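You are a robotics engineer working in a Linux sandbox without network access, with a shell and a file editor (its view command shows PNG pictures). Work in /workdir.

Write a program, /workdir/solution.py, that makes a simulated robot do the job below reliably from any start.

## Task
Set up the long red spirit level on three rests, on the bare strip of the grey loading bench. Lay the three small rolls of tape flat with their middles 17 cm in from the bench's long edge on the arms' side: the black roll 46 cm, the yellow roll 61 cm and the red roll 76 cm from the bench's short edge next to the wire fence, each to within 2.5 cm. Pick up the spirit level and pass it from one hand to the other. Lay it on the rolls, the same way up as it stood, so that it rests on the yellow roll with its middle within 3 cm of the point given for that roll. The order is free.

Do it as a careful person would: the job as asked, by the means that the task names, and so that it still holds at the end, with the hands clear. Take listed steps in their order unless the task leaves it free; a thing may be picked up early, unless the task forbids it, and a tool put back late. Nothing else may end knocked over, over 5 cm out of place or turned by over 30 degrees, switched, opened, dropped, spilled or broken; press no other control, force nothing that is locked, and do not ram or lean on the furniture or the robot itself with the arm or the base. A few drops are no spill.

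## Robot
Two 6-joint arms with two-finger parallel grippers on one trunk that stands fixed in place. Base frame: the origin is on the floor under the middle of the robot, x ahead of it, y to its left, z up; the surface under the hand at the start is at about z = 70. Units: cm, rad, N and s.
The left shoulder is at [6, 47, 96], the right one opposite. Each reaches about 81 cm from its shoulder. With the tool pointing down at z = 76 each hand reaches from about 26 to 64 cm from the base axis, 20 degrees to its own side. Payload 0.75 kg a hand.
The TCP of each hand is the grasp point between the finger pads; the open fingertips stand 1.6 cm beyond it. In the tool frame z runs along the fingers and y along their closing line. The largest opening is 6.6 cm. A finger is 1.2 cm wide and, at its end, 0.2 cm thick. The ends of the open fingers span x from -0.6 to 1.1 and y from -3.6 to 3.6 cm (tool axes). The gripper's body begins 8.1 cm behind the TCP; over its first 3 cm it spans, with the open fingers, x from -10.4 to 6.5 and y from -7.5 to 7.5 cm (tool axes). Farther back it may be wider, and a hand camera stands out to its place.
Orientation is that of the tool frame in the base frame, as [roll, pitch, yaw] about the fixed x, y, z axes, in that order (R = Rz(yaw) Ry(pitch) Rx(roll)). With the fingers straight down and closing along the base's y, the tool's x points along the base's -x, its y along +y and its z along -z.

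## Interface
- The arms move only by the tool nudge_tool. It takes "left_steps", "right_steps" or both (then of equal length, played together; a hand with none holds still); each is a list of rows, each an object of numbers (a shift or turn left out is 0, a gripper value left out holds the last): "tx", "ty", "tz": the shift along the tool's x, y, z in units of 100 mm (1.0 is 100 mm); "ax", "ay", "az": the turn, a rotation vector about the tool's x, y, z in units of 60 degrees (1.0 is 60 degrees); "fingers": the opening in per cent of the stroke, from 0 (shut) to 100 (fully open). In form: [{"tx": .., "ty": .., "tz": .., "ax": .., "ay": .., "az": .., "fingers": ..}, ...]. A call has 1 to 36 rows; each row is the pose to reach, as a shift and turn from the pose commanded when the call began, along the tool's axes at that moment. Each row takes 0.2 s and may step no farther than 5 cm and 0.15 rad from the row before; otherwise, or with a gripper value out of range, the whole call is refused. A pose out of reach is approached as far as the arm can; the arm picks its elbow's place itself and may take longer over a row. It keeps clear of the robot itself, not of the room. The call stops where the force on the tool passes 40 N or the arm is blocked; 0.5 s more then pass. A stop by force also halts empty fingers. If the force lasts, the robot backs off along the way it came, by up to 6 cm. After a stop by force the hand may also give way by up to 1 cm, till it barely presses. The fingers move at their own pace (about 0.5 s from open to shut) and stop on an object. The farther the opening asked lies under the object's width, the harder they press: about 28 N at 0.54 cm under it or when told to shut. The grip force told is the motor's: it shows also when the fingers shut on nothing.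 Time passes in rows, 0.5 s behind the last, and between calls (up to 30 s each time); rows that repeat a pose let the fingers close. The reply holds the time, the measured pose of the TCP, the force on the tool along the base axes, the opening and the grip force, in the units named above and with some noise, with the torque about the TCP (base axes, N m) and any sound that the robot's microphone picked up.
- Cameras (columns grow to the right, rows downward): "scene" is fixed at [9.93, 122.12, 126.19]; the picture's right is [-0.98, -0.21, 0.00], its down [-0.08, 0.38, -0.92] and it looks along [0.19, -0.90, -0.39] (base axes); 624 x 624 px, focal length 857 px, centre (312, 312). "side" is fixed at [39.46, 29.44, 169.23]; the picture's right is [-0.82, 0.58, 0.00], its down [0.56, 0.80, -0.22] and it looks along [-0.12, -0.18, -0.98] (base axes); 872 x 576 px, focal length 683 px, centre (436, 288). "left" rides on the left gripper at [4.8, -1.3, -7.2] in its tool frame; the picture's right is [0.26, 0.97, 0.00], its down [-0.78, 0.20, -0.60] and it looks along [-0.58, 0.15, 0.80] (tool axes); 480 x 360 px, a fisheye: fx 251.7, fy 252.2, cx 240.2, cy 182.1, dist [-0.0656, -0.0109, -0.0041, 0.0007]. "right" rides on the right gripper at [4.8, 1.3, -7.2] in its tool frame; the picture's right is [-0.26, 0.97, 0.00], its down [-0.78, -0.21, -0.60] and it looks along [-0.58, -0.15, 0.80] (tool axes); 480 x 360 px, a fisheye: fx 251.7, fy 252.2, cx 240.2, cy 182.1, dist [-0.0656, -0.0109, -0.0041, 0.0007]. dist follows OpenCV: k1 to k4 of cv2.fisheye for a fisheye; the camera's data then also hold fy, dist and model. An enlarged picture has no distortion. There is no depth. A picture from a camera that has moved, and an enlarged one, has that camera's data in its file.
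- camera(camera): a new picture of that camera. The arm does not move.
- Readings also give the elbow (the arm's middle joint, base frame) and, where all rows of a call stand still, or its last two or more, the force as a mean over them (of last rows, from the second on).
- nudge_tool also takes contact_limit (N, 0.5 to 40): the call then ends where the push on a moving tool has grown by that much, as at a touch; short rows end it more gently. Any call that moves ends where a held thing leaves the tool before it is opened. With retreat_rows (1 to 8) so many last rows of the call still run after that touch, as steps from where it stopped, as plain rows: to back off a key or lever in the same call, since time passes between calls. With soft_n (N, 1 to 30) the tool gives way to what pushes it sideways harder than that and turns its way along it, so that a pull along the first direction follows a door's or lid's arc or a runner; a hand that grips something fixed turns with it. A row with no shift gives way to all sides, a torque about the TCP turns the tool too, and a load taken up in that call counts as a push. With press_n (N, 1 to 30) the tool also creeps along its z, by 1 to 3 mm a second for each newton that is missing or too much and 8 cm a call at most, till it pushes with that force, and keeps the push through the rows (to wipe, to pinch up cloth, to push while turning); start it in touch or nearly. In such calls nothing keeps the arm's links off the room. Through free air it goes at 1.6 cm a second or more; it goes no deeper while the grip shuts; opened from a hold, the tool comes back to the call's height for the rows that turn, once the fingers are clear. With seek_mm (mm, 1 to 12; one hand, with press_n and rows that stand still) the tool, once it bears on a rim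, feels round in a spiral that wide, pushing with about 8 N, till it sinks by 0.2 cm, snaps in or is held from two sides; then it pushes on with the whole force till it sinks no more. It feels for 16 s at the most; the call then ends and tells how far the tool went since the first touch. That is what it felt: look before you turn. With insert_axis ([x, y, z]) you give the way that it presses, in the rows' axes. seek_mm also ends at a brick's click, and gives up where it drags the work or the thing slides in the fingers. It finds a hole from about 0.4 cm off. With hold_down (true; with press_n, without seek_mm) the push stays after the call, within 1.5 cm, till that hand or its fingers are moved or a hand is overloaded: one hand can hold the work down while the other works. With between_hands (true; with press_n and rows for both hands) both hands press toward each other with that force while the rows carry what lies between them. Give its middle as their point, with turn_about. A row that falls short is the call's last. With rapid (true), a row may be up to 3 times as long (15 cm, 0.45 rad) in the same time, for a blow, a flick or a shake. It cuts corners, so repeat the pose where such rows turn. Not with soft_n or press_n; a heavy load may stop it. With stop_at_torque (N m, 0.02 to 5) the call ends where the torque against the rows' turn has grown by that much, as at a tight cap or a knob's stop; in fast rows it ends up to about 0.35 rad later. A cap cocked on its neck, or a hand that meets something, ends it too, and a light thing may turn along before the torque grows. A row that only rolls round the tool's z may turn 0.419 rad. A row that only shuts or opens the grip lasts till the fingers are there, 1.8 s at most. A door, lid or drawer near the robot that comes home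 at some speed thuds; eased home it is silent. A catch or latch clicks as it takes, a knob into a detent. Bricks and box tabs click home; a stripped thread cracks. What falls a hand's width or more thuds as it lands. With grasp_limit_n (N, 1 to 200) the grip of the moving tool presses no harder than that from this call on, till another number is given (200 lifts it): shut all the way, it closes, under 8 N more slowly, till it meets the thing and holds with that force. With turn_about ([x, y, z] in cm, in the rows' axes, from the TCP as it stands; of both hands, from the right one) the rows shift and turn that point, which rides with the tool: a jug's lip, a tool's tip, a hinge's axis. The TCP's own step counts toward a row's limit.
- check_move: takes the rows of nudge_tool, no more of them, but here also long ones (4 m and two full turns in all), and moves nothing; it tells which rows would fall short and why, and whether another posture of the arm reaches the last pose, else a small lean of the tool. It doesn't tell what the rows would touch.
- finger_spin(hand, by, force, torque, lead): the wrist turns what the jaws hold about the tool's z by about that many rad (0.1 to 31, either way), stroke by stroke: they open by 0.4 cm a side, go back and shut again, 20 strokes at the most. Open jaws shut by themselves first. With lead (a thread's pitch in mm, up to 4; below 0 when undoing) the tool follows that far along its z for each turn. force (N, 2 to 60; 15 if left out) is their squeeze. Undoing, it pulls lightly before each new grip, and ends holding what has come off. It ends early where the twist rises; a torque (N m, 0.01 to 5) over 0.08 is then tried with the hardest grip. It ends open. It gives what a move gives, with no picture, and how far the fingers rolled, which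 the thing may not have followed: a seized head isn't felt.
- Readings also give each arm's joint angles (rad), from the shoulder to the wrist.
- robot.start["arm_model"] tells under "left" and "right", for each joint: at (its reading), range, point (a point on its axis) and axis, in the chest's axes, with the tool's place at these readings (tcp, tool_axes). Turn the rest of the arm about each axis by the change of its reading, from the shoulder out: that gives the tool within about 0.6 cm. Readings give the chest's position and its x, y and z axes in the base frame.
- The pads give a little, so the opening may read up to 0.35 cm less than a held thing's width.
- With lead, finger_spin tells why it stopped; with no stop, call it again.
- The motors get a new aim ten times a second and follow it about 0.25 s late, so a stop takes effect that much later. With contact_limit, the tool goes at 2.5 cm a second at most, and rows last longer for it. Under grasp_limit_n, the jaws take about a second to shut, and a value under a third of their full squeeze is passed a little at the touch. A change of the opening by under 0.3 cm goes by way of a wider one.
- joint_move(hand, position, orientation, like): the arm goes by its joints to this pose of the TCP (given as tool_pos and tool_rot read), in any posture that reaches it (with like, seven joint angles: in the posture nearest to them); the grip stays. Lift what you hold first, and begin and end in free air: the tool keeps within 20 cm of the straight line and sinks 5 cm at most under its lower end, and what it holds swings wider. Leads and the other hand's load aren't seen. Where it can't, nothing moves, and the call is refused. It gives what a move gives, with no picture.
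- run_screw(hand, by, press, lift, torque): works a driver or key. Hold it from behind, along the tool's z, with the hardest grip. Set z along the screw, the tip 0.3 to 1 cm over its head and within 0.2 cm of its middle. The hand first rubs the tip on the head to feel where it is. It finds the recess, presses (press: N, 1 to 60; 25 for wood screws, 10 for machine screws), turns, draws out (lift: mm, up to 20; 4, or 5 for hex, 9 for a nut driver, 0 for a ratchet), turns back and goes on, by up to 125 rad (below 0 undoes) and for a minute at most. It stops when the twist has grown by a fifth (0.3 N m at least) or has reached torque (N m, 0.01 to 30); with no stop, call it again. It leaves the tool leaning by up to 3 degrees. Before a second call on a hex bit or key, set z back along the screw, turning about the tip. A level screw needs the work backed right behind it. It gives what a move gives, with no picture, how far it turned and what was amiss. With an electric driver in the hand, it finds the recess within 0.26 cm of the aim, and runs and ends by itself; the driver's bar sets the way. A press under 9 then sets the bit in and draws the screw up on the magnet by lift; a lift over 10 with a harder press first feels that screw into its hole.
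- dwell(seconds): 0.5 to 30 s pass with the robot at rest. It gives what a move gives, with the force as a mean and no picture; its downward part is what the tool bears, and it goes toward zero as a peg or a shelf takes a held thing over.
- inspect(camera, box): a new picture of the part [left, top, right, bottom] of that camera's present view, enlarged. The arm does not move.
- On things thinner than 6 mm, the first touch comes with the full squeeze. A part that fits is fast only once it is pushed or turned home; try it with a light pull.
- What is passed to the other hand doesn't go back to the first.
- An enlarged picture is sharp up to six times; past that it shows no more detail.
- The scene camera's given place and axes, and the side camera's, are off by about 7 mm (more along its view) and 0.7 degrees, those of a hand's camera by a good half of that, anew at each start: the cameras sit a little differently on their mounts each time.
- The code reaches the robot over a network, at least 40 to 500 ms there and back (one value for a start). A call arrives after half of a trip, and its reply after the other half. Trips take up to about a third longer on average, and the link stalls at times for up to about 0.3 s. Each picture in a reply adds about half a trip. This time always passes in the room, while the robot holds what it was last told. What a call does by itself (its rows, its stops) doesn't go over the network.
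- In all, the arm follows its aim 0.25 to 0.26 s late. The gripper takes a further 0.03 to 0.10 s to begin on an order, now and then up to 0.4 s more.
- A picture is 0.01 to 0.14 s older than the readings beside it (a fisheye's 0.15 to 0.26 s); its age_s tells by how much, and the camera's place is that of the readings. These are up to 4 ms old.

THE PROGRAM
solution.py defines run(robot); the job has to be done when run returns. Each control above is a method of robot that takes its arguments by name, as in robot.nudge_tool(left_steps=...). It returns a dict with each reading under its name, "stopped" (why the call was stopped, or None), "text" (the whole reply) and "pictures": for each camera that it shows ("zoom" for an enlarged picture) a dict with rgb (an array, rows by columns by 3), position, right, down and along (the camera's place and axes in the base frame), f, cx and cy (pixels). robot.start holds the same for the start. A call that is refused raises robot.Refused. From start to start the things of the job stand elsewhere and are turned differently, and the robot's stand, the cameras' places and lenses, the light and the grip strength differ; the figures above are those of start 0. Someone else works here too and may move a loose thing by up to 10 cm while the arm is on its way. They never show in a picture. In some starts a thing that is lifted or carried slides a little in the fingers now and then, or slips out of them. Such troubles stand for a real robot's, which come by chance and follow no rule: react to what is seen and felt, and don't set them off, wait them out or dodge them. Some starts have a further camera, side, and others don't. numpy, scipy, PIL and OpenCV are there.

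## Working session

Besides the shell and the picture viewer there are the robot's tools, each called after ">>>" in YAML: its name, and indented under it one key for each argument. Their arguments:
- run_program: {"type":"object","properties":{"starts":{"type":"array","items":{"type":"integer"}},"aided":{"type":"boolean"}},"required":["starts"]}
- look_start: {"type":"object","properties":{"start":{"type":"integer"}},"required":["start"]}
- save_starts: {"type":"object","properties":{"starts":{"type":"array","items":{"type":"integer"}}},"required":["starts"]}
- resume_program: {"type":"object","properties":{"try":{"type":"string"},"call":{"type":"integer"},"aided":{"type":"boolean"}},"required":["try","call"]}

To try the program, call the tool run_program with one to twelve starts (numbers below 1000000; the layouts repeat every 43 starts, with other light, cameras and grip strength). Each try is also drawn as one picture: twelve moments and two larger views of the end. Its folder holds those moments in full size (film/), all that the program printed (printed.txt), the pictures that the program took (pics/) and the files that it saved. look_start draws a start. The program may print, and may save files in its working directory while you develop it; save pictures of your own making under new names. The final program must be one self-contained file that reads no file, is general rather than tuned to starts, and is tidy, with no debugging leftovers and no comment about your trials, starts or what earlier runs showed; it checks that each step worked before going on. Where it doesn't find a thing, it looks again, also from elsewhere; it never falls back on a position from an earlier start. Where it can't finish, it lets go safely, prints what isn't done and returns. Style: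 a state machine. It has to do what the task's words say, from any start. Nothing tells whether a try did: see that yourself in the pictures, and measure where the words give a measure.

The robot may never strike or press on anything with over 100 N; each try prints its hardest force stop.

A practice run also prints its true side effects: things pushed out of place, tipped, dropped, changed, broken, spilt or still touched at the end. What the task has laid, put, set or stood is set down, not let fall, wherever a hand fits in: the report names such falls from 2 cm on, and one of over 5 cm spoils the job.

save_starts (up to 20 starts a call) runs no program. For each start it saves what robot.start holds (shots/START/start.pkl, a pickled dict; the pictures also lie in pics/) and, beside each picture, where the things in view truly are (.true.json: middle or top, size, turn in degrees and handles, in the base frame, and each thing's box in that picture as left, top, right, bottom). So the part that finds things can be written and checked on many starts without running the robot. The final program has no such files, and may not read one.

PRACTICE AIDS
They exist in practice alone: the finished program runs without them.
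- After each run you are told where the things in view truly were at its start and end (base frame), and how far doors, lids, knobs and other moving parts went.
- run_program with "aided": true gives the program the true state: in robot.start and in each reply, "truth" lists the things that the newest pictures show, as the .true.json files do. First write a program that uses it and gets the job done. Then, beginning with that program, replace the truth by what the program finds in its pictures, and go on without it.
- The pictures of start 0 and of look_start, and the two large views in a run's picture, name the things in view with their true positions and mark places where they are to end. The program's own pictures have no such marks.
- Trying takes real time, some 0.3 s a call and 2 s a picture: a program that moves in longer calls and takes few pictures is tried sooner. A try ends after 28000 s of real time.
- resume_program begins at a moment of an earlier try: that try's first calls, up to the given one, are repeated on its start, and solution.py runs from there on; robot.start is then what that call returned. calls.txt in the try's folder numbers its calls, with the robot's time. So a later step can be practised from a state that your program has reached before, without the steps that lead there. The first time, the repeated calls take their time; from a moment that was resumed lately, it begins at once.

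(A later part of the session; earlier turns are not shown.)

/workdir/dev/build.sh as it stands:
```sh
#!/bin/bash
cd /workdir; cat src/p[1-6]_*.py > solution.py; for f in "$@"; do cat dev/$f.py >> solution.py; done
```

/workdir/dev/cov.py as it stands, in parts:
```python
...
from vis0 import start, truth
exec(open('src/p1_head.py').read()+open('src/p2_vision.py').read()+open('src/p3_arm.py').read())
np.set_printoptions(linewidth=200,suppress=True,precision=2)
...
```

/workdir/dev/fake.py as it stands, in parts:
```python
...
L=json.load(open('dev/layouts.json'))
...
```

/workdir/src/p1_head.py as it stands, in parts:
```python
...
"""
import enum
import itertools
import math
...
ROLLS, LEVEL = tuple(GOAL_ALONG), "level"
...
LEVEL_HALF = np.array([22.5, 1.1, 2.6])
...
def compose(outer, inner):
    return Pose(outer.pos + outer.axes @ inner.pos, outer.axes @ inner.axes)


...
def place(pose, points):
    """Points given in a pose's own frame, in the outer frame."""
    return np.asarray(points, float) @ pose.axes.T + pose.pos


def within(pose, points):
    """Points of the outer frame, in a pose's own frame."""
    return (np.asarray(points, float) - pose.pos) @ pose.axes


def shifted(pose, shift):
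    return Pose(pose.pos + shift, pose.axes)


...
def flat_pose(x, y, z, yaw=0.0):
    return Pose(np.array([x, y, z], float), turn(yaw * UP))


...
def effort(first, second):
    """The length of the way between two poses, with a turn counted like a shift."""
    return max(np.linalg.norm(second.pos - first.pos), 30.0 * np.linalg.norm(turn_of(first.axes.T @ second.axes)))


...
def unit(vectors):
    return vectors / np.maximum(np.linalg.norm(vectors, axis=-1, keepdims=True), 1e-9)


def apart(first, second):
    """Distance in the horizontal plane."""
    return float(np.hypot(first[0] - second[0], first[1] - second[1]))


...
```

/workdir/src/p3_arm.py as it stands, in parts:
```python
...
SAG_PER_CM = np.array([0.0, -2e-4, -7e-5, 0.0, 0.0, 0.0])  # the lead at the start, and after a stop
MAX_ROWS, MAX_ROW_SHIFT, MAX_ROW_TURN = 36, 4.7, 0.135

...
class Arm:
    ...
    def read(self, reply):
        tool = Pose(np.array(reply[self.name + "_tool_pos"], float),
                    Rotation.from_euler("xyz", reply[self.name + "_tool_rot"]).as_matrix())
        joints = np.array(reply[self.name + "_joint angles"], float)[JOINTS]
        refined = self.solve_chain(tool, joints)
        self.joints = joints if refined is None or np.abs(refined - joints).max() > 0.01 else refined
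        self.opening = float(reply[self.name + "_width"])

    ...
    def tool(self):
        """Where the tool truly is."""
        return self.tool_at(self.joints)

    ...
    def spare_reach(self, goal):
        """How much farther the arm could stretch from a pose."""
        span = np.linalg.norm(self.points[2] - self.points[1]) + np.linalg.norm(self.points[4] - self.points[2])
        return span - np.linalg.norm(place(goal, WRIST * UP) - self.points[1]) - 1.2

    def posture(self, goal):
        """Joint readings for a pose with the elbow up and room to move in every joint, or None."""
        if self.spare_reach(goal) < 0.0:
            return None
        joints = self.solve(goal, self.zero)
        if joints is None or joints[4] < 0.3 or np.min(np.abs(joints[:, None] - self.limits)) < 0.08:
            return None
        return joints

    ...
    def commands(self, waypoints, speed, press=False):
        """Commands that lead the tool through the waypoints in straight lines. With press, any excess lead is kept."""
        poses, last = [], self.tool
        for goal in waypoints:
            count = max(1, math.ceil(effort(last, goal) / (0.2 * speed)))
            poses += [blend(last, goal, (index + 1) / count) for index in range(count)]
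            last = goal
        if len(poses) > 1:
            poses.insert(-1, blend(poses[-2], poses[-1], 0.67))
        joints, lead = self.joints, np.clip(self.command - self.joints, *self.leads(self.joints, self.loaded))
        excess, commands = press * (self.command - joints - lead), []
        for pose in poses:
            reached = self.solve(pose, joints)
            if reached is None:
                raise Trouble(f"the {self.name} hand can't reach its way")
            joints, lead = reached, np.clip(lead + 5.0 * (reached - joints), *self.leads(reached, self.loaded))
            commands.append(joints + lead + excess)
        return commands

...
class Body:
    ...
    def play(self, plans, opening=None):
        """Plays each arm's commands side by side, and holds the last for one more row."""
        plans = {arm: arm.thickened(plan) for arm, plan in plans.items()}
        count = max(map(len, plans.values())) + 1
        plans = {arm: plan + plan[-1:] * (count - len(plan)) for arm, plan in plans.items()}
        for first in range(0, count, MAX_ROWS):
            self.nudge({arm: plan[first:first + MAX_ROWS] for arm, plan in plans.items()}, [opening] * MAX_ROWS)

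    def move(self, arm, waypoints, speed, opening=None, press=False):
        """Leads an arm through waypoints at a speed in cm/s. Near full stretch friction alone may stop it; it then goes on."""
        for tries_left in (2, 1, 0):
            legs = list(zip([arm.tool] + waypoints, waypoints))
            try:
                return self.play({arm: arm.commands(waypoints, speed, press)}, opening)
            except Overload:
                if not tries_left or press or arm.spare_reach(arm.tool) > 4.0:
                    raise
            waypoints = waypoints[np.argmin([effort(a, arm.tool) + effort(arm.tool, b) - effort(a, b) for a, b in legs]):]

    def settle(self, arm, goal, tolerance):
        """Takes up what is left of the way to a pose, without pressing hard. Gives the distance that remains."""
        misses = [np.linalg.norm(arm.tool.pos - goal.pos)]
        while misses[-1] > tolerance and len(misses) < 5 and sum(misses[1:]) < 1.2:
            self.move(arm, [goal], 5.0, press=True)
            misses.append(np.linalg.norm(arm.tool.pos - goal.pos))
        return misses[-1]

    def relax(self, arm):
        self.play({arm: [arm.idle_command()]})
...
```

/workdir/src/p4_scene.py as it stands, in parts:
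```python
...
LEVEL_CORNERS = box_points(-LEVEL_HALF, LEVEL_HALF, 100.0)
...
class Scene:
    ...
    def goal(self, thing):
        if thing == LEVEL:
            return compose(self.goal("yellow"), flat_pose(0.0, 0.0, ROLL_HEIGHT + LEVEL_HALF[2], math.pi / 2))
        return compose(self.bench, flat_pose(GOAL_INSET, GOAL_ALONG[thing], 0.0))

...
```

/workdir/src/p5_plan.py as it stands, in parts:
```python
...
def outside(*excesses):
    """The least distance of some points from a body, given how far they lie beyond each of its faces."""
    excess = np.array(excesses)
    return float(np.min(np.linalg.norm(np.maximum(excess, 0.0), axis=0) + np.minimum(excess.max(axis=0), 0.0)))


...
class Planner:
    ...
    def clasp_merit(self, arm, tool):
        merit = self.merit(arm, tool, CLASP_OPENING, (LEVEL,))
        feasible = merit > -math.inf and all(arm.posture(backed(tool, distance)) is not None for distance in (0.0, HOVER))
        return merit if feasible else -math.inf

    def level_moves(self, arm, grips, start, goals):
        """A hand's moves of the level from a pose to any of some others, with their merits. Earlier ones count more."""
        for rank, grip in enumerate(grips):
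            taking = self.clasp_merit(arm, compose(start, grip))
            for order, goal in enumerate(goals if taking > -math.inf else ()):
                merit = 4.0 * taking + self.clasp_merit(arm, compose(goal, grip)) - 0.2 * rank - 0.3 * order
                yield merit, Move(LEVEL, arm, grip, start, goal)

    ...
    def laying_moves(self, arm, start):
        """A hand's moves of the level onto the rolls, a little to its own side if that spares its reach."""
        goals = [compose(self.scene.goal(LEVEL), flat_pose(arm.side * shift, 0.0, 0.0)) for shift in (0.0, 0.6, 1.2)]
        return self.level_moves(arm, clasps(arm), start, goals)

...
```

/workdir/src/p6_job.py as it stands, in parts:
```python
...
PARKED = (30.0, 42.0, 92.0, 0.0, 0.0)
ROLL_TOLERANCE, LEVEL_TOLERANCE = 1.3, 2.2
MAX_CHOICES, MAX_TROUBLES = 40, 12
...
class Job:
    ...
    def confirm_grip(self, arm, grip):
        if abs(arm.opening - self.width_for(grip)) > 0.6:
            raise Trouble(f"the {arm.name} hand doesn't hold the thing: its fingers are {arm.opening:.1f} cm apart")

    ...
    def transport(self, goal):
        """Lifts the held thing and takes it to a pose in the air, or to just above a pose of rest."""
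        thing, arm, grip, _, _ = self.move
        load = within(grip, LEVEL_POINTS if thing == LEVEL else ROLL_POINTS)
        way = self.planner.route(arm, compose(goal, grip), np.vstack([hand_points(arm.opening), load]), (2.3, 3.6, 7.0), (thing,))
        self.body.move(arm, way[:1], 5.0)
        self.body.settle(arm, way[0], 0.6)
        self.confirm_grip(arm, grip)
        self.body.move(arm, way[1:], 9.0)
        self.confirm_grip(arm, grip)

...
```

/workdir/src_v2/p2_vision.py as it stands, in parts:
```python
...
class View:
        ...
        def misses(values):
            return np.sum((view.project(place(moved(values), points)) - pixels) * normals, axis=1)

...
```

```bash
cd /workdir && cat dev/fake.py; echo ------; cat dev/trace.py; echo ------; cat dev/rec.py; ls dev runs
```

```text
# kinematic stand-in: the planner and the state machine on the saved layouts, with perfect sight
import sys,json,time,pickle; sys.path.insert(0,'dev')
exec(''.join(open(f).read() for f in sorted(__import__('glob').glob('src/p[1-6]_*.py'))))
np.set_printoptions(linewidth=200,suppress=True,precision=1)
L=json.load(open('dev/layouts.json'))
class Fake:
    class Refused(Exception): pass
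    def __init__(s,l):
        s.start=pickle.load(open(f"shots/{l['s']}/start.pkl",'rb')); s.arms={n:Arm(s.start,n) for n in('left','right')}
        s.cmd={n:a.chain(a.command)[0] for n,a in s.arms.items()}; s.w={n:6.6 for n in s.arms}; s.t=0; s.calls=0; s.pics=0
        s.th={c:flat_pose(*r,70) for c,r in zip(ROLLS,l['rolls'])}; s.th[LEVEL]=flat_pose(*l['level'],math.radians(l['yaw'])) if not l.get('tip') else tipped(flat_pose(*l['level'][:2],71.1,math.radians(l['yaw'])),l['tip']); s.held={}; s.min5=9; s.maxq=0; s.short=0
    def reply(s):
        r={'stopped':None}
        for n,a in s.arms.items():
            t=a.tool; r[n+'_tool_pos']=t.pos; r[n+'_tool_rot']=Rotation.from_matrix(t.axes).as_euler('xyz'); r[n+'_joint angles']=np.insert(a.joints,2,0); r[n+'_width']=s.w[n]
        return r
    def nudge_tool(s,**k):
        s.calls+=1
        for key,rows in k.items():
            n=key[:-6]; a=s.arms[n]; o=s.cmd[n]; last=o; assert len(rows)<=36
            for r in rows:
                p=compose(o,Pose(10*np.array([r['tx'],r['ty'],r['tz']]),turn(np.radians(60)*np.array([r['ax'],r['ay'],r['az']]))))
                assert np.linalg.norm(p.pos-last.pos)<5 and np.linalg.norm(turn_of(p.axes@last.axes.T))<0.15
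                last=p; q=a.solve_chain(p,a.joints)
                if q is None: s.short+=1; continue
                s.maxq=max(s.maxq,np.abs(q-a.joints).max()); a.joints=q-np.clip(q-a.joints,*a.leads(a.joints,n in s.held and s.held[n][0]==LEVEL and s.th[LEVEL].pos[2]>72.7)); s.min5=min(s.min5,q[4])
                if n in s.held:
                    th=s.held[n][0]; o2=compose(a.tool,s.held[n][1]); floor=70 if th!=LEVEL else (71.1 if tip_of(o2) else 72.6)+1.9*any(abs(within(o2,s.th[c].pos)[1])<2.5 and abs(within(o2,s.th[c].pos)[0])<22 for c in ROLLS)*(s.th[th].pos[2]>73.5)
                    if o2.pos[2]<floor-0.02:
                        q2=a.solve_chain(shifted(a.tool,(floor-o2.pos[2])*UP),a.joints); a.joints=a.joints if q2 is None else q2
                    s.th[th]=compose(a.tool,s.held[n][1])
                if 'fingers' in r:
                    w=r['fingers']*0.066
                    if w==0 and n not in s.held:
                        th=min(s.th,key=lambda t:np.linalg.norm(np.maximum(np.abs(within(s.th[t],a.tool.pos))-(LEVEL_HALF if t==LEVEL else 2),0))); s.held[n]=(th,compose(inverse(a.tool),s.th[th]))
                        s.w[n]=1.5 if th!=LEVEL else 2*LEVEL_HALF[np.abs(s.held[n][1].axes[1]).argmax()]
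                    elif w>0: s.held.pop(n,None); s.w[n]=w
            s.cmd[n]=last
        s.t+=0.2*len(rows)+0.8
        return s.reply()
def play(l,verbose=False):
    f=Fake(l); job=Job(f); sc=job.scene; out=[]
    def see(arm=None):
        f.pics+=1; f.t+=1.5
        sc.bench=flat_pose(l['xc']-14.5,l['yc']-61,70); sc.slack=1.5; sc.marks=[f.th[c].pos[:2] for c in ROLLS]; sc.mark_of={c:i for i,c in enumerate(ROLLS)}
        p=f.th[LEVEL]; sc.level=tipped(flat_pose(*p.pos,yaw_of(p)),tip_of(p))
        if l['cloth']: sc.cloth=np.all(np.abs(CLOTH_GRID[:,:2]-l['cloth'][:2])<9.3,axis=1)
    sc.shoot=see; sc.look=see; sc.calibrate=lambda s:None; sc.pose_in=lambda s,t:sc.pose(t); sc.follow_level=lambda a,g:f.th[LEVEL]; job.bench_known=lambda:True
    pick=job.pick
    def p2():
        m=job.move; t=compose(m.start,m.grip); g=compose(m.goal,m.grip); H=lambda p:round(math.degrees(math.atan2(-p.axes[0,1],p.axes[1,1])))
        out.append(f"{m.thing[0]}{m.arm.name[0].upper()} l{math.acos(-t.axes[2,2]):.2f} {H(t)}>{H(g)} m{job.planner.pick_merit(m):.1f}"+('' if apart(m.goal.pos,sc.goal(m.thing).pos)<0.1 else f' to{within(sc.bench,m.goal.pos)}')+(f' off{m.grip.pos[0]:.1f}' if m.thing==LEVEL else '')+f' sp{m.arm.spare_reach(t):.0f}/{m.arm.spare_reach(g):.0f}')
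        return pick()
    job.pick=p2
    lay=job.lay
    def l2():
        m=job.move
        if m.thing==LEVEL: t=compose(m.goal,m.grip); out.append(f"lay l{math.acos(-t.axes[2,2]):.2f} off{m.grip.pos[0]:.1f} shift{within(sc.goal(LEVEL),m.goal.pos)[0]:.1f} sp{m.arm.spare_reach(compose(m.start,m.grip)):.1f}/{m.arm.spare_reach(t):.1f}")
        return lay()
    job.lay=l2
    route=job.planner.route
    def r2(arm,goal,points,lifts,without=()):
        w=route(arm,goal,points,lifts,without)
        if without and (w[0].pos[2]-min(arm.tool.pos[2],goal.pos[2])>2.4) and without[0]!=LEVEL: out.append('lift%.1f'%(w[0].pos[2]-arm.tool.pos[2]))
        return w
    job.planner.route=r2
    t0=time.process_time(); globals()['print']=lambda *a:out.append(' '.join(map(str,a)).replace('Done: the level rests on the three rolls.','OK')); job.run(); del globals()['print']
    print(l['s'],' | '.join(out),f't{f.t:.0f} c{f.calls} p{f.pics} cpu{time.process_time()-t0:.1f} q5 {f.min5:.2f} dq {f.maxq:.2f} short {f.short}',flush=True)
if __name__=='__main__':
    for s in (map(int,sys.argv[1:]) if sys.argv[1:] else range(43)): play(L[s])
------


# ---- development: notes on each state, set against the truth where there is one
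def _truth_text(job):
    t=_rec[0].last.get('truth') or []
    out=[]
    for x in t:
        if x['name']=='insulating tape': out.append('T%s%s'%(x['centre'],' tilt%s'%x['tilt'] if x.get('tilt') else ''))
        if x['name']=='spirit level': out.append('L%s y%s t%s'%(x['centre'],x['yaw'],x['tilt']))
    return ' '.join(out).replace(', ',',')
def _wrap(cls,name,after):
    f=getattr(cls,name)
    def g(self,*a,**k):
        try: r=f(self,*a,**k)
        except Trouble as t:
            note(name,'TROUBLE',t); raise
        after(self,r,*a); return r
    setattr(cls,name,g)
def _H(p): return round(math.degrees(math.atan2(-p.axes[0,1],p.axes[1,1])))
def _state(name):
    def after(job,r):
        m=job.move; extra=''
        if name=='choose' and m:
            t=compose(m.start,m.grip); extra='%s %s lean%.2f h%d>%d from%s to%s merit%.1f'%(m.thing,m.arm.name,math.acos(-t.axes[2,2]),_H(t),_H(compose(m.goal,m.grip)),m.start.pos.round(1),m.goal.pos.round(1),job.planner.pick_merit(m))
        if name in('survey','finish'):
            b=job.scene.bench; extra='bench%s %.2f edges%s '%(b.pos.round(2),math.degrees(yaw_of(b)),[sum(i in s.edges for s in job.scene.shots) for i in(0,1)])+' '.join('%s%s'%(t[0],job.scene.pose(t).pos.round(1) if job.scene.pose(t) else None) for t in ROLLS+(LEVEL,))
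            extra+=' '+' '.join('%s%s'%(a.name,np.degrees(a.errors[:6]).round(1)) for a in job.body.arms)
        if name in('pick','carry','hand_over') and m: extra='w%.2f F%s held%s'%(m.arm.opening,_rec[0].last.get(m.arm.name+'_gripper_force'),job.held_pose().pos.round(1))
        note('t%.0f'%_rec[0].time,name.upper(),'->',r.name,extra,_truth_text(job) if name!='choose' else '')
    _wrap(Job,name,after)
for _n in('survey','choose','find','pick','carry','hand_over','lay','check','recover','finish'): _state(_n)
_wrap(Scene,'look',lambda s,r,arm:note('   look',arm.name,' '.join('%s%s'%(t[0],s.pose_in(r,t).pos.round(1)) for t in ROLLS+(LEVEL,) if s.pose_in(r,t)),'yaw%.1f tip%.1f'%(math.degrees(yaw_of(r.level)),tip_of(r.level)) if r.level else '',list(r.edges),'|',_truth_text(None)))
_wrap(Scene,'follow_level',lambda s,r,arm,g:note('   follow',arm.name,'FAILED') if r is None else note('   follow',arm.name,r.pos,'shift',within(g,r.pos),'turn',np.degrees(turn_of(g.axes.T@r.axes)),'|',_truth_text(None)))
_wrap(Body,'settle',lambda s,r,arm,g,tol:note('   settle',arm.tool.pos-g.pos,'lead',arm.chain(arm.command)[0].pos-arm.chain(arm.joints)[0].pos,'F',_rec[0].last[arm.name+'_wrist_force'],'spare%.1f'%arm.spare_reach(g)))
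------


# ---- development wrapper: records every call
import pickle as _pickle, traceback as _tb, time as _time
class _Rec:
    def __init__(s, robot):
        s._r=robot; s.start=robot.start; s.Refused=robot.Refused; s.log=[('start',None,robot.start)]; s.last=robot.start; s.time=0
    def __getattr__(s,name):
        f=getattr(s._r,name)
        def call(**k):
            r=f(**k); s.log.append((name,k,r)); s.last=r; s.time=r.get('t',s.time)
            if r.get('stopped'): note('STOPPED',r['stopped'])
            for l in r['text'].split('\n'):
                if 'sound' in l or 'short' in l: note('TEXT',l)
            return r
        return call
_notes=[]; _rec=[None]
def note(*a):
    _notes.append('[%d] '%(len(_rec[0].log)-1)+' '.join(np.array2string(x,precision=2,suppress_small=True) if isinstance(x,np.ndarray) else '%.2f'%x if isinstance(x,float) else str(x) for x in a))
def true(name):
    return [t for t in _rec[0].last.get('truth',[]) if t['name']==name]
_run=run
def run(robot):
    r=_rec[0]=_Rec(robot); del _notes[:]
    try: _run(r)
    except Exception: note(_tb.format_exc()); print(_tb.format_exc()[-600:])
    finally:
        open('notes.txt','w').write('\n'.join(_notes)+'\n')
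        _pickle.dump([(n,k,{a:b for a,b in x.items() if a!='pictures'}|{'pictures':{c:{**p,'rgb':cv2.imencode('.png',p['rgb'])[1]} for c,p in x['pictures'].items() if n!='start' }}) for n,k,x in r.log],open('log.pkl','wb'))
dev:
an1.py
an2.py
an3.py
an4.py
base.py
build.sh
cov.py
cov2.py
e1.py
e2.py
e3.py
e4.py
e5.py
fake.py
fing.py
force.py
held.py
kin.py
lag.py
lag2.py
lay.py
layouts.json
ov.py
ov2.py
pics.py
piv.py
pnp.py
rec.py
replay.py
sol_007.py
sol_009.py
sol_010.py
t.py
trace.py
tv.py
vis0.py

runs:
004_start2
005_start2
005_start3
005_start8
006_start20
006_start4
007_start2
007_start3
008_start3
009_start0
009_start25
009_start3
009_start34
010_start21
010_start25
010_start4
010_start40
011_start25
012_start25
```

```bash
cd /workdir && cp -r src src_v3 && python - <<'E'
import re
p='src/p3_arm.py'; s=open(p).read()
s=s.replace('''MAX_ROWS, MAX_ROW_SHIFT''','''STRETCHED = 4.5  # with less reach to spare, friction under load reads as a force great enough to stop the arm
MAX_ROWS, MAX_ROW_SHIFT''')
s=s.replace("self.limits)) < 0.08:","self.limits)) < 0.04:")
s=s.replace('''            count = max(1, math.ceil(effort(last, goal) / (0.2 * speed)))
''','''            spare = min(self.spare_reach(last), self.spare_reach(goal)) if self.loaded else math.inf
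            pace = min(speed, 1.2 + 3.0 * max(spare - STRETCHED + 1.5, 0.0))
            count = max(1, math.ceil(effort(last, goal) / (0.2 * pace)))
''')
s=s.replace("np.clip(lead + 5.0 * (reached - joints)","np.clip(lead + 8.0 * (reached - joints)")
s=s.replace('''if not tries_left or press or arm.spare_reach(arm.tool) > 4.0:''','''if not tries_left or arm.spare_reach(arm.tool) > STRETCHED + 1.0:''')
open(p,'w').write(s)
p='src/p5_plan.py'; s=open(p).read()
s=s.replace('''            taking = self.clasp_merit(arm, compose(start, grip))
''','''            taking = self.clasp_merit(arm, compose(start, grip))
            taking -= 0.75 * max(STRETCHED + 1.0 - arm.spare_reach(compose(start, grip)), 0.0)
''')
s=s.replace('''        goals = [compose(self.scene.goal(LEVEL), flat_pose(arm.side * shift, 0.0, 0.0)) for shift in (0.0, 0.6, 1.2)]''',
'''        goals = [compose(self.scene.goal(LEVEL), flat_pose(arm.side * shift, 0.4 * shift, 0.0)) for shift in (0.0, 0.7, 1.4)]''')
open(p,'w').write(s)
E
python - <<'E'
import numpy as np,math
exec(''.join(open(f).read() for f in sorted(__import__('glob').glob('/workdir/src/p[1]_*.py'))))
print(flat_pose(0,0,0,math.pi/2).axes)
E
(python dev/fake.py $(seq 0 21) > /tmp/a.txt & python dev/fake.py $(seq 22 42) > /tmp/b.txt; wait); cat /tmp/a.txt /tmp/b.txt | sed -E 's/ h?-?[0-9]+>-?[0-9]+//g' | cut -c1-260
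```

```text
[[ 6.123234e-17 -1.000000e+00  0.000000e+00]
 [ 1.000000e+00  6.123234e-17  0.000000e+00]
 [ 0.000000e+00  0.000000e+00  1.000000e+00]]
0 rL l0.00 m6.0 sp29/9 | bR l0.10 m6.0 sp9/6 | yL l0.35 m5.8 sp5/7 | lR l0.48 m6.0 to[17.  56.   7.1] off-3.7 sp13/6 | lay l0.48 off3.7 shift0.0 sp6.1/9.1 | OK t188 c72 p22 cpu6.1 q5 0.37 dq 0.17 short 0
1 rL l0.10 m6.0 sp27/13 | bR l0.10 m6.0 sp14/13 | yR l0.25 m5.9 sp7/5 | lL l0.48 m6.0 off3.7 sp15/10 | lay l0.48 off-3.7 shift0.0 sp9.8/9.8 | OK t181 c71 p22 cpu6.4 q5 0.33 dq 0.19 short 0
2 rL l0.10 m6.0 sp12/5 | bR l0.10 m6.0 sp8/5 | yR l0.45 m5.9 sp7/2 | lR l0.48 m6.0 to[ 9.  61.   7.1] off-3.7 sp16/8 | lay l0.48 off3.7 shift0.0 sp8.3/2.1 | OK t183 c70 p22 cpu5.2 q5 0.46 dq 0.21 short 0
3 rL l0.10 m6.0 sp19/12 | bR l0.10 m6.0 sp22/6 | yL l0.25 m5.9 sp7/6 | lL l0.48 m6.0 to[17.  56.   7.1] off3.7 sp30/6 | lay l0.48 off-4.4 shift0.0 sp6.5/3.2 | OK t189 c71 p22 cpu5.9 q5 0.41 dq 0.22 short 0
4 bR l0.10 m5.9 sp7/6 | yL l0.25 m5.8 sp5/6 | rL l0.10 m5.2 sp15/12 | lR l0.48 m6.0 to[17.  56.   7.1] off-3.7 sp18/6 | lay l0.48 off3.7 shift0.0 sp6.1/9.0 | OK t183 c71 p22 cpu5.0 q5 0.42 dq 0.17 short 0
5 rL l0.10 m6.0 sp16/5 | bR l0.10 m6.0 sp13/5 | yR l0.45 m6.0 sp8/2 | lR l0.48 m6.0 to[ 9.  61.   7.1] off-3.7 sp20/8 | lay l0.48 off3.7 shift0.0 sp8.4/2.1 | OK t185 c70 p22 cpu4.8 q5 0.46 dq 0.21 short 0
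6 rL l0.10 m6.0 sp15/8 | bR l0.25 m6.0 sp13/5 | yL l0.35 m5.9 sp6/4 | lR l0.48 m6.0 to[ 9.  56.   7.1] off-3.7 sp19/8 | lay l0.48 off3.7 shift0.0 sp8.4/4.9 | OK t187 c72 p22 cpu4.7 q5 0.45 dq 0.17 short 0
7 rL l0.10 m6.0 sp23/5 | yR l0.45 m6.0 sp9/2 | bR l0.25 m5.9 sp6/8 | lL l0.48 m6.0 to[ 9.  61.   7.1] off3.7 sp14/8 | lay l0.48 off-3.7 shift0.0 sp8.3/2.1 | OK t187 c71 p22 cpu4.4 q5 0.40 dq 0.21 short 0
8 bR l0.25 m6.0 sp13/16 | yR l0.25 m5.9 sp7/5 | rL l0.35 m6.0 sp16/17 | lR l0.48 m6.0 off-3.7 sp21/10 | lay l0.48 off3.7 shift0.0 sp9.8/9.7 | OK t181 c71 p22 cpu4.5 q5 0.30 dq 0.17 short 0
9 rL l0.10 m6.0 sp12/6 | yR l0.25 m6.0 sp14/6 | bR l0.00 m6.0 sp29/9 | lL l0.48 m6.0 to[17.  66.   7.1] off3.7 sp13/6 | lay l0.48 off-3.7 shift0.0 sp6.1/9.0 | OK t185 c71 p22 cpu3.3 q5 0.39 dq 0.19 short 0
10 rL l0.10 m6.0 sp16/5 | yR l0.45 m6.0 sp11/2 | bR l0.10 m6.0 sp16/5 | lL l0.48 m6.0 to[ 9.  61.   7.1] off3.7 sp16/8 | lay l0.48 off-3.7 shift0.0 sp8.3/2.1 | OK t187 c71 p22 cpu3.6 q5 0.35 dq 0.21 short 0
11 rL l0.10 m6.0 sp25/9 | bR l0.10 m6.0 sp13/9 | yL l0.35 m5.9 sp6/4 | lR l0.48 m6.0 off-3.7 sp20/6 | lay l0.48 off3.7 shift0.0 sp6.1/6.0 | OK t187 c72 p22 cpu4.6 q5 0.36 dq 0.17 short 0
12 rL l0.25 m6.0 sp9/5 | yR l0.35 m6.0 sp13/4 | bR l0.10 m6.0 sp20/8 | lL l0.48 m5.9 to[ 9.  66.   7.1] off3.7 sp6/8 | lay l0.48 off-3.7 shift0.0 sp8.3/4.9 | OK t185 c71 p22 cpu3.4 q5 0.42 dq 0.19 short 0
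13 rL l0.10 m6.0 sp18/12 | bR l0.10 m6.0 sp12/6 | yL l0.45 m5.1 sp2/9 | lR l0.48 m6.0 to[17.  56.   7.1] off-3.7 sp9/6 | lay l0.48 off3.7 shift0.0 sp6.1/9.0 | OK t188 c72 p22 cpu4.7 q5 0.40 dq 0.19 short 0
14 bR l0.00 m6.0 sp29/9 | rL l0.10 m5.9 sp7/6 | yR l0.25 m6.0 sp12/6 | lL l0.48 m6.0 to[17.  66.   7.1] off3.7 sp10/6 | lay l0.48 off-3.7 shift0.0 sp6.1/9.0 | OK t188 c72 p22 cpu4.8 q5 0.37 dq 0.19 short 0
15 bR l0.10 m6.0 sp22/9 | rL l0.10 m6.0 sp16/9 | yR l0.35 m6.0 sp11/4 | lL l0.48 m6.0 off3.7 sp22/6 | lay l0.48 off-3.7 shift0.0 sp6.1/6.0 | OK t187 c72 p22 cpu4.4 q5 0.39 dq 0.17 short 0
16 rL l0.10 m6.0 sp15/13 | yR l0.25 m6.0 sp14/5 | bR l0.10 m6.0 sp27/13 | lL l0.48 m6.0 off3.7 sp21/10 | lay l0.48 off-3.7 shift0.0 sp9.8/9.7 | OK t183 c71 p22 cpu5.1 q5 0.32 dq 0.17 short 0
17 bR l0.10 m6.0 sp22/9 | rL l0.10 m6.0 sp14/9 | yR l0.35 m6.0 sp12/4 | lR l0.48 m6.0 off-3.7 sp22/6 | lay l0.48 off3.7 shift0.0 sp6.1/6.0 | OK t185 c71 p22 cpu4.0 q5 0.38 dq 0.17 short 0
18 rL l0.10 m6.0 sp22/9 | bR l0.10 m6.0 sp12/9 | yL l0.35 m6.0 sp8/4 | lL l0.48 m6.0 off3.7 sp20/6 | lay l0.48 off-3.7 shift0.0 sp6.1/6.0 | OK t184 c71 p22 cpu5.2 q5 0.39 dq 0.17 short 0
19 rL l0.10 m6.0 sp12/13 | bR l0.10 m6.0 sp18/13 | yR l0.25 m5.9 sp6/5 | lR l0.48 m6.0 off-3.7 sp19/10 | lay l0.48 off3.7 shift0.0 sp9.8/9.7 | OK t180 c70 p22 cpu5.4 q5 0.34 dq 0.17 short 0
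20 bR l0.10 m6.0 sp11/9 | rL l0.25 m6.0 sp9/12 | yR l0.35 m5.9 sp7/4 | lR l0.48 m6.0 off-3.7 sp19/6 | lay l0.48 off3.7 shift0.0 sp6.1/6.0 | OK t183 c71 p22 cpu5.5 q5 0.42 dq 0.17 short 0
21 rL l0.10 m6.0 sp10/8 | yR l0.55 m6.0 to[14. 61.  0.] sp11/2 | bR l0.25 m6.0 sp13/5 | yL l0.35 m5.9 sp6/4 | lR l0.48 m6.0 to[ 9.  56.   7.1] off-3.7 sp11/8 | lay l0.48 off3.7 shift0.0 sp8.3/4.9 | OK t213 c84 p24 cpu5.4 q5 0.48 dq 0.19 short 0
22 rL l0.10 m6.0 sp26/12 | bR l0.10 m5.9 sp7/6 | yL l0.25 m6.0 sp9/6 | lR l0.48 m6.0 to[17.  56.   7.1] off-3.7 sp19/6 | lay l0.48 off3.7 shift0.0 sp6.1/9.0 | OK t188 c72 p22 cpu6.0 q5 0.34 dq 0.17 short 0
23 rL l0.10 m6.0 sp8/12 | yR l0.45 m6.0 sp15/2 | bR l0.10 m6.0 sp18/6 | lR l0.48 m6.0 to[17.  56.   7.1] off-3.7 sp8/6 | lay l0.48 off3.7 shift0.0 sp6.1/9.1 | OK t182 c70 p22 cpu4.5 q5 0.36 dq 0.20 short 0
24 rL l0.00 m6.0 sp29/14 | bR l0.00 m6.0 sp28/8 | yL l0.25 m5.6 sp3/9 | lL l0.48 m6.0 to[17.  56.   7.1] off3.7 sp28/10 | lay l0.48 off-3.7 shift0.0 sp9.8/6.2 | OK t188 c71 p22 cpu4.9 q5 0.32 dq 0.19 short 0
25 rL l0.25 m5.9 sp7/11 | yR l0.55 m5.9 to[14. 61.  0.] sp6/2 | bR l0.25 m6.0 sp9/5 | yL l0.35 m5.9 sp6/4 | lL l0.48 m6.0 to[ 9.  56.   7.1] off3.7 sp21/8 | lay l0.57 off-4.5 shift-1.4 sp9.9/1.8 | OK t214 c83 p24 cpu4.1 q5 0.39 dq 0.26 short 0
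26 bR l0.10 m6.0 sp11/5 | rL l0.10 m6.0 sp8/5 | yR l0.45 m5.8 sp5/2 | lL l0.48 m6.0 to[ 9.  61.   7.1] off3.7 sp15/8 | lay l0.48 off-3.7 shift0.0 sp8.4/2.1 | OK t192 c72 p22 cpu4.4 q5 0.50 dq 0.21 short 0
27 rL l0.10 m6.0 sp27/16 | bR l0.10 m6.0 sp18/9 | yL l0.25 m5.9 sp7/9 | lR l0.48 m6.0 to[17.  56.   7.1] off-3.7 sp11/10 | lay l0.48 off3.7 shift0.0 sp9.8/13.0 | OK t188 c72 p22 cpu5.0 q5 0.33 dq 0.20 short 0
28 bR l0.10 m6.0 sp21/8 | rL l0.25 m6.0 sp10/5 | yR l0.25 m6.0 sp19/2 | lL l0.48 m6.0 to[ 9.  66.   7.1] off3.7 sp11/8 | lay l0.48 off-3.7 shift0.0 sp8.3/4.9 | OK t189 c72 p22 cpu4.0 q5 0.36 dq 0.20 short 0
29 rL l0.10 m6.0 sp15/16 | yR l0.35 m6.0 sp13/3 | bR l0.25 m6.0 sp18/12 | lL l0.48 m6.0 to[17.  56.   7.1] off3.7 sp28/10 | lay l0.48 off-3.7 shift0.0 sp9.8/6.2 | OK t186 c71 p22 cpu4.3 q5 0.33 dq 0.19 short 0
30 bR l0.10 m6.0 sp10/8 | rL l0.25 m6.0 sp14/5 | yR l0.35 m5.9 sp8/4 | lL l0.48 m6.0 to[ 9.  66.   7.1] off3.7 sp13/8 | lay l0.48 off-3.7 shift0.0 sp8.4/4.9 | OK t188 c72 p22 cpu3.9 q5 0.50 dq 0.18 short 0
31 bR l0.10 m6.0 sp20/8 | rL l0.25 m6.0 sp9/5 | yR l0.35 m6.0 sp8/4 | lL l0.48 m5.9 to[ 9.  66.   7.1] off3.7 sp6/8 | lay l0.48 off-3.7 shift0.0 sp8.3/4.9 | OK t188 c72 p22 cpu4.7 q5 0.48 dq 0.19 short 0
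32 bR l0.10 m6.0 sp23/9 | rL l0.10 m6.0 sp9/9 | yR l0.35 m5.9 sp6/4 | lL l0.48 m6.0 off3.7 sp22/6 | lay l0.48 off-3.7 shift0.0 sp6.1/6.0 | OK t188 c72 p22 cpu4.4 q5 0.39 dq 0.17 short 0
33 rL l0.00 m6.0 sp27/11 | yR l0.25 m6.0 sp15/5 | bR l0.10 m6.0 sp26/13 | lR l0.48 m6.0 off-3.7 sp13/10 | lay l0.48 off3.7 shift0.0 sp9.8/9.7 | OK t182 c70 p22 cpu5.0 q5 0.34 dq 0.17 short 0
34 rL l0.10 m6.0 sp24/13 | bR l0.10 m6.0 sp22/13 | yR l0.25 m6.0 sp17/5 | lL l0.48 m6.0 off3.7 sp13/10 | lay l0.48 off-3.7 shift0.0 sp9.8/9.8 | OK t183 c71 p22 cpu4.5 q5 0.38 dq 0.20 short 0
35 bR l0.10 m6.0 sp19/9 | rL l0.10 m6.0 sp10/9 | yR l0.25 m6.0 sp13/2 | lR l0.48 m6.0 off-3.7 sp22/6 | lay l0.48 off3.7 shift0.0 sp6.1/6.0 | OK t187 c71 p22 cpu4.2 q5 0.36 dq 0.17 short 0
36 rL l0.10 m6.0 sp18/9 | yR l0.35 m6.0 sp10/4 | bR l0.10 m6.0 sp15/9 | lR l0.48 m6.0 off-3.7 sp24/6 | lay l0.48 off3.7 shift0.0 sp6.1/6.0 | OK t180 c70 p22 cpu3.7 q5 0.38 dq 0.17 short 0
37 rL l0.10 m6.0 sp18/5 | yR l0.45 m6.0 sp9/2 | bR l0.25 m6.0 sp8/8 | lR l0.48 m6.0 to[ 9.  61.   7.1] off-3.7 sp13/8 | lay l0.48 off3.7 shift0.0 sp8.4/2.1 | OK t186 c70 p22 cpu4.5 q5 0.54 dq 0.21 short 0
38 rL l0.10 m6.0 sp19/13 | bR l0.10 m6.0 sp14/13 | yL l0.25 m6.0 sp14/5 | lL l0.48 m6.0 off3.7 sp24/10 | lay l0.48 off-3.7 shift0.0 sp9.8/9.7 | OK t183 c71 p22 cpu6.0 q5 0.30 dq 0.17 short 0
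39 rL l0.10 m6.0 sp18/9 | yR l0.10 m6.0 sp15/6 | bR l0.10 m6.0 sp28/16 | lL l0.48 m6.0 to[17.  66.   7.1] off3.7 sp16/10 | lay l0.48 off-3.7 shift0.0 sp9.8/13.0 | OK t184 c71 p22 cpu4.3 q5 0.30 dq 0.19 short 0
40 rL l0.10 m6.0 sp23/9 | yR l0.10 m6.0 sp21/6 | bR l0.25 m5.5 sp19/19 | lR l0.48 m6.0 to[17.  66.   7.1] off-3.7 sp34/10 | lay l0.48 off3.7 shift0.0 sp9.8/6.2 | OK t185 c70 p22 cpu4.8 q5 0.35 dq 0.19 short 0
41 rL l0.10 m6.0 sp14/6 | yR l0.25 m6.0 sp13/5 | bR l0.10 m6.0 sp25/12 | lR l0.57 m6.0 to[17.  66.   7.1] off-4.5 sp21/8 | lay l0.48 off4.4 shift0.0 sp6.5/3.2 | OK t187 c70 p22 cpu4.3 q5 0.38 dq 0.22 short 0
42 bR l0.10 m6.0 sp13/9 | rL l0.10 m6.0 sp13/9 | yR l0.35 m5.9 sp6/4 | lL l0.48 m6.0 off3.7 sp18/6 | lay l0.48 off-3.7 shift0.0 sp6.1/6.0 | OK t187 c72 p22 cpu5.0 q5 0.39 dq 0.17 short 0
```

```bash
cd /workdir && python - <<'E'
p='src/p3_arm.py'; s=open(p).read()
s=s.replace('''if not tries_left or arm.spare_reach(arm.tool) > STRETCHED + 1.0:''','''if not tries_left or press or arm.spare_reach(arm.tool) > STRETCHED + 1.0:''')
s=s.replace('''        misses = [np.linalg.norm(arm.tool.pos - goal.pos)]
        while misses[-1] > tolerance and len(misses) < 5 and sum(misses[1:]) < 1.2:
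            self.move(arm, [goal], 5.0, press=True)
            misses.append(np.linalg.norm(arm.tool.pos - goal.pos))
        return misses[-1]
''','''        misses = [np.linalg.norm(arm.tool.pos - goal.pos)]
        with contextlib.suppress(Overload):
            while misses[-1] > tolerance and len(misses) < 5 and sum(misses[1:]) < 1.2:
                self.move(arm, [goal], 5.0, press=True)
                misses.append(np.linalg.norm(arm.tool.pos - goal.pos))
        return np.linalg.norm(arm.tool.pos - goal.pos)
''')
open(p,'w').write(s)
p='src/p1_head.py'; s=open(p).read()
s=s.replace("import enum\n","import contextlib\nimport enum\n")
open(p,'w').write(s)
p='src/p6_job.py'; s=open(p).read()
s=s.replace('''        self.body.move(arm, way[:1], 5.0)
        self.body.settle(arm, way[0], 0.6)
        self.confirm_grip(arm, grip)
''','''        if arm.spare_reach(arm.tool) < STRETCHED:
            way[0] = shifted(way[0], 0.5 * unit((arm.tool.pos - arm.points[1]) * [1.0, 1.0, 0.0]))  # spares the elbow
        self.body.move(arm, way[:1], 5.0)
        self.confirm_grip(arm, grip)
        self.body.settle(arm, way[0], 0.6)
''')
s=s.replace("ROLL_TOLERANCE, LEVEL_TOLERANCE = 1.3, 2.2","ROLL_TOLERANCE, LEVEL_TOLERANCE = 1.3, 2.4")
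open(p,'w').write(s)
E
cat > dev/fuzz.py <<'E'
# random displacements of one thing by up to 10 cm, on the saved layouts
import sys,copy
src=open('dev/fake.py').read().split("if __name__")[0]; exec(src)
seed=int(sys.argv[1]); rng=np.random.default_rng(seed)
for k in range(int(sys.argv[2])):
    l=copy.deepcopy(L[rng.integers(43)]); edge=l['xc']-14.5
    for _ in range(1000):
        m=copy.deepcopy(l); i=rng.integers(4); a=rng.uniform(0,6.283); d=rng.uniform(3,10); sh=d*np.array([math.cos(a),math.sin(a)])
        if i<3: m['rolls'][i]=(np.array(m['rolls'][i])+sh).tolist()
        else: m['level'][:2]=(np.array(m['level'][:2])+sh).tolist(); m['yaw']+=rng.uniform(-15,15)
        lv=flat_pose(*m['level'],math.radians(m['yaw'])); R=np.array(m['rolls'])
        ok=all(edge+2<r[0]<edge+26 for r in R) and all(apart(R[a],R[b])>7 for a,b in((0,1),(0,2),(1,2)))
        ok&=all(outside(*(np.abs(within(lv,[[*r,72]]))-LEVEL_HALF).T)>3.6 for r in R) and edge+0.8<m['level'][0] and place(lv,LEVEL_CORNERS)[:,0].max()<edge+29
        if l['cloth']: ok&=all(np.abs(r-l['cloth'][:2]).max()>10 or np.allclose(r,o) for r,o in zip(R,l['rolls']))
        if ok: break
    m['tag']=f"{'byrL'[i]}{sh}"; sys.stdout.write(f"{m['tag']} edge{edge} yc{m['yc']} R{R.ravel()} L{np.array(m['level'][:2])} {m['yaw']:.0f} :: "); play(m)
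E
(python dev/fuzz.py 1 50 > /tmp/a.txt & python dev/fuzz.py 2 50 > /tmp/b.txt; wait); cat /tmp/a.txt /tmp/b.txt | grep -c OK;  cat /tmp/a.txt /tmp/b.txt | grep -v ' OK ' | sed -E 's/ h?-?[0-9]+>-?[0-9]+//g' | cut -c1-420
```

```text
100
```

```bash
cd /workdir && cat /tmp/a.txt /tmp/b.txt | sed -E 's/ h?-?[0-9]+>-?[0-9]+//g' | awk -F'|' 'NF>6' | cut -c1-420; cat /tmp/a.txt /tmp/b.txt | grep -oE "\| l[LR] [^|]*" | grep -oE "sp[0-9]+/" | sort | uniq -c | sort -k2.3n | head -8; dev/build.sh rec trace
```

```text
L[-1.2  6.3] edge30.0 yc5.0 R[ 49.1 -17.2  48.7   3.3  35.   41.7] L[38.4  4. ] 104 :: 0 rL l0.00 m6.0 sp29/10 | yL l0.35 m5.8 sp5/7 | lR l0.48 m5.9 to[ 6.  61.   2.6] off-3.7 sp7/10 | lay l0.48 off-3.7 shift-0.0 sp6.8/9.9 | bR l0.10 m6.0 sp9/6 | lR l0.48 m6.0 to[17.  56.   7.1] off-3.7 sp10/6 | lay l0.48 off3.7 shift0.0 sp6.1/9.1 | OK t210 c83 p25 cpu5.4 q5 0.37 dq 0.17 short 0
y[-2.5 -4. ] edge35.0 yc-5.0 R[ 44.4 -37.7  43.5 -29.8  50.9  16.8] L[37.1 -2.3] 90 :: 28 bR l0.10 m6.0 sp21/8 | lift3.6 | rL l0.25 m6.0 sp10/5 | yR l0.25 m6.0 sp22/2 | lift3.6 | lL l0.48 m6.0 to[ 9.  66.   7.1] off3.7 sp11/8 | lay l0.48 off-3.7 shift0.0 sp8.3/4.9 | OK t189 c72 p22 cpu4.0 q5 0.30 dq 0.20 short 0
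y[-5.9  5.5] edge30.0 yc0.0 R[ 49.  -25.4  42.8   9.3  36.3  28.6] L[34.  -6.2] 90 :: 11 rL l0.10 m6.0 sp25/9 | lift3.6 | bR l0.10 m6.0 sp13/9 | yL l0.25 m6.0 sp10/2 | lift3.6 | lR l0.48 m6.0 off-3.7 sp20/6 | lay l0.48 off3.7 shift0.0 sp6.1/6.0 | OK t190 c72 p22 cpu6.4 q5 0.36 dq 0.20 short 0
b[-3.6 -4.4] edge25.0 yc-5.0 R[ 46.5 -42.2  34.7 -19.4  36.9  25.5] L[ 26.4 -19. ] 90 :: 40 bR l0.10 m6.0 sp20/16 | rL l0.10 m6.0 sp23/9 | yR l0.10 m6.0 sp22/6 | lift3.6 | lR l0.48 m6.0 to[17.  66.   7.1] off-3.7 sp34/10 | lay l0.48 off3.7 shift0.0 sp9.8/6.2 | OK t188 c71 p22 cpu7.1 q5 0.38 dq 0.19 short 0
r[-4.2  1.6] edge35.0 yc5.0 R[ 48.9 -19.8  45.3  -8.5  51.9  38.6] L[38.7  0.7] 90 :: 21 rL l0.10 m6.0 sp14/8 | yR l0.55 m6.0 to[14. 61.  0.] sp11/2 | bR l0.25 m6.0 sp13/5 | yL l0.35 m5.9 sp6/4 | lR l0.48 m6.0 to[ 9.  56.   7.1] off-3.7 sp11/8 | lay l0.48 off3.7 shift0.0 sp8.3/4.9 | OK t213 c84 p24 cpu6.8 q5 0.48 dq 0.19 short 0
y[ 5.6 -2.9] edge30.0 yc-5.0 R[ 42.  -42.4  54.2 -21.2  44.6  20.7] L[ 40.  -13.7] 90 :: 41 bR l0.10 m6.0 sp25/12 | lift3.6 | rL l0.10 m6.0 sp14/6 | yR l0.25 m5.9 sp10/5 | lift3.6 | lR l0.57 m6.0 to[17.  66.   7.1] off-4.5 sp21/8 | lay l0.48 off4.4 shift0.0 sp6.5/3.2 | OK t193 c71 p22 cpu4.0 q5 0.38 dq 0.22 short 0
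r[-6.7 -5.8] edge35.0 yc5.0 R[ 48.9 -19.8  45.3  -8.5  49.4  31.2] L[38.7  0.7] 90 :: 21 rL l0.10 m6.0 sp15/8 | yR l0.55 m6.0 to[14. 61.  0.] sp11/2 | bR l0.25 m6.0 sp13/5 | yL l0.35 m5.9 sp6/4 | lR l0.48 m6.0 to[ 9.  56.   7.1] off-3.7 sp11/8 | lay l0.48 off3.7 shift0.0 sp8.3/4.9 | OK t213 c84 p24 cpu4.8 q5 0.48 dq 0.19 short 0
b[-1.8 -5.9] edge35.0 yc5.0 R[ 47.1 -25.7  45.3  -8.5  56.1  37. ] L[38.7  0.7] 90 :: 21 rL l0.10 m6.0 sp10/8 | yR l0.55 m6.0 to[14. 61.  0.] sp11/2 | bR l0.25 m6.0 sp18/5 | yL l0.35 m5.9 sp6/4 | lR l0.48 m6.0 to[ 9.  56.   7.1] off-3.7 sp11/8 | lay l0.48 off3.7 shift0.0 sp8.3/4.9 | OK t214 c84 p24 cpu5.2 q5 0.39 dq 0.19 short 0
y[-3.8 -3.3] edge25.0 yc0.0 R[ 37.1 -32.1  34.8 -13.9  34.2  33.3] L[27.2  6.8] 90 :: 33 bR l0.10 m6.0 sp26/13 | rL l0.00 m6.0 sp27/11 | yR l0.25 m6.0 sp21/5 | lift3.6 | lR l0.48 m6.0 off-3.7 sp13/10 | lay l0.48 off3.7 shift0.0 sp9.8/9.7 | OK t186 c71 p22 cpu7.4 q5 0.34 dq 0.17 short 0
L[ 5.7 -6.3] edge30.0 yc0.0 R[ 50.5 -28.3  49.7  -5.8  52.9  34.6] L[38.8 -2.8] 77 :: 42 bR l0.10 m6.0 sp13/9 | yR l0.35 m5.9 sp6/4 | lR l0.48 m6.0 to[ 6.  61.   2.6] off-3.7 sp16/14 | lay l0.48 off-3.7 shift-0.0 sp15.7/13.8 | rL l0.10 m6.0 sp13/9 | lR l0.48 m6.0 off-3.7 sp13/6 | lay l0.48 off3.7 shift0.0 sp6.1/6.0 | OK t213 c84 p25 cpu5.6 q5 0.34 dq 0.17 short 0
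      1 sp27/
      1 sp33/
      2 sp10/
      2 sp17/
      2 sp34/
      2 sp7/
      3 sp14/
      3 sp18/
```

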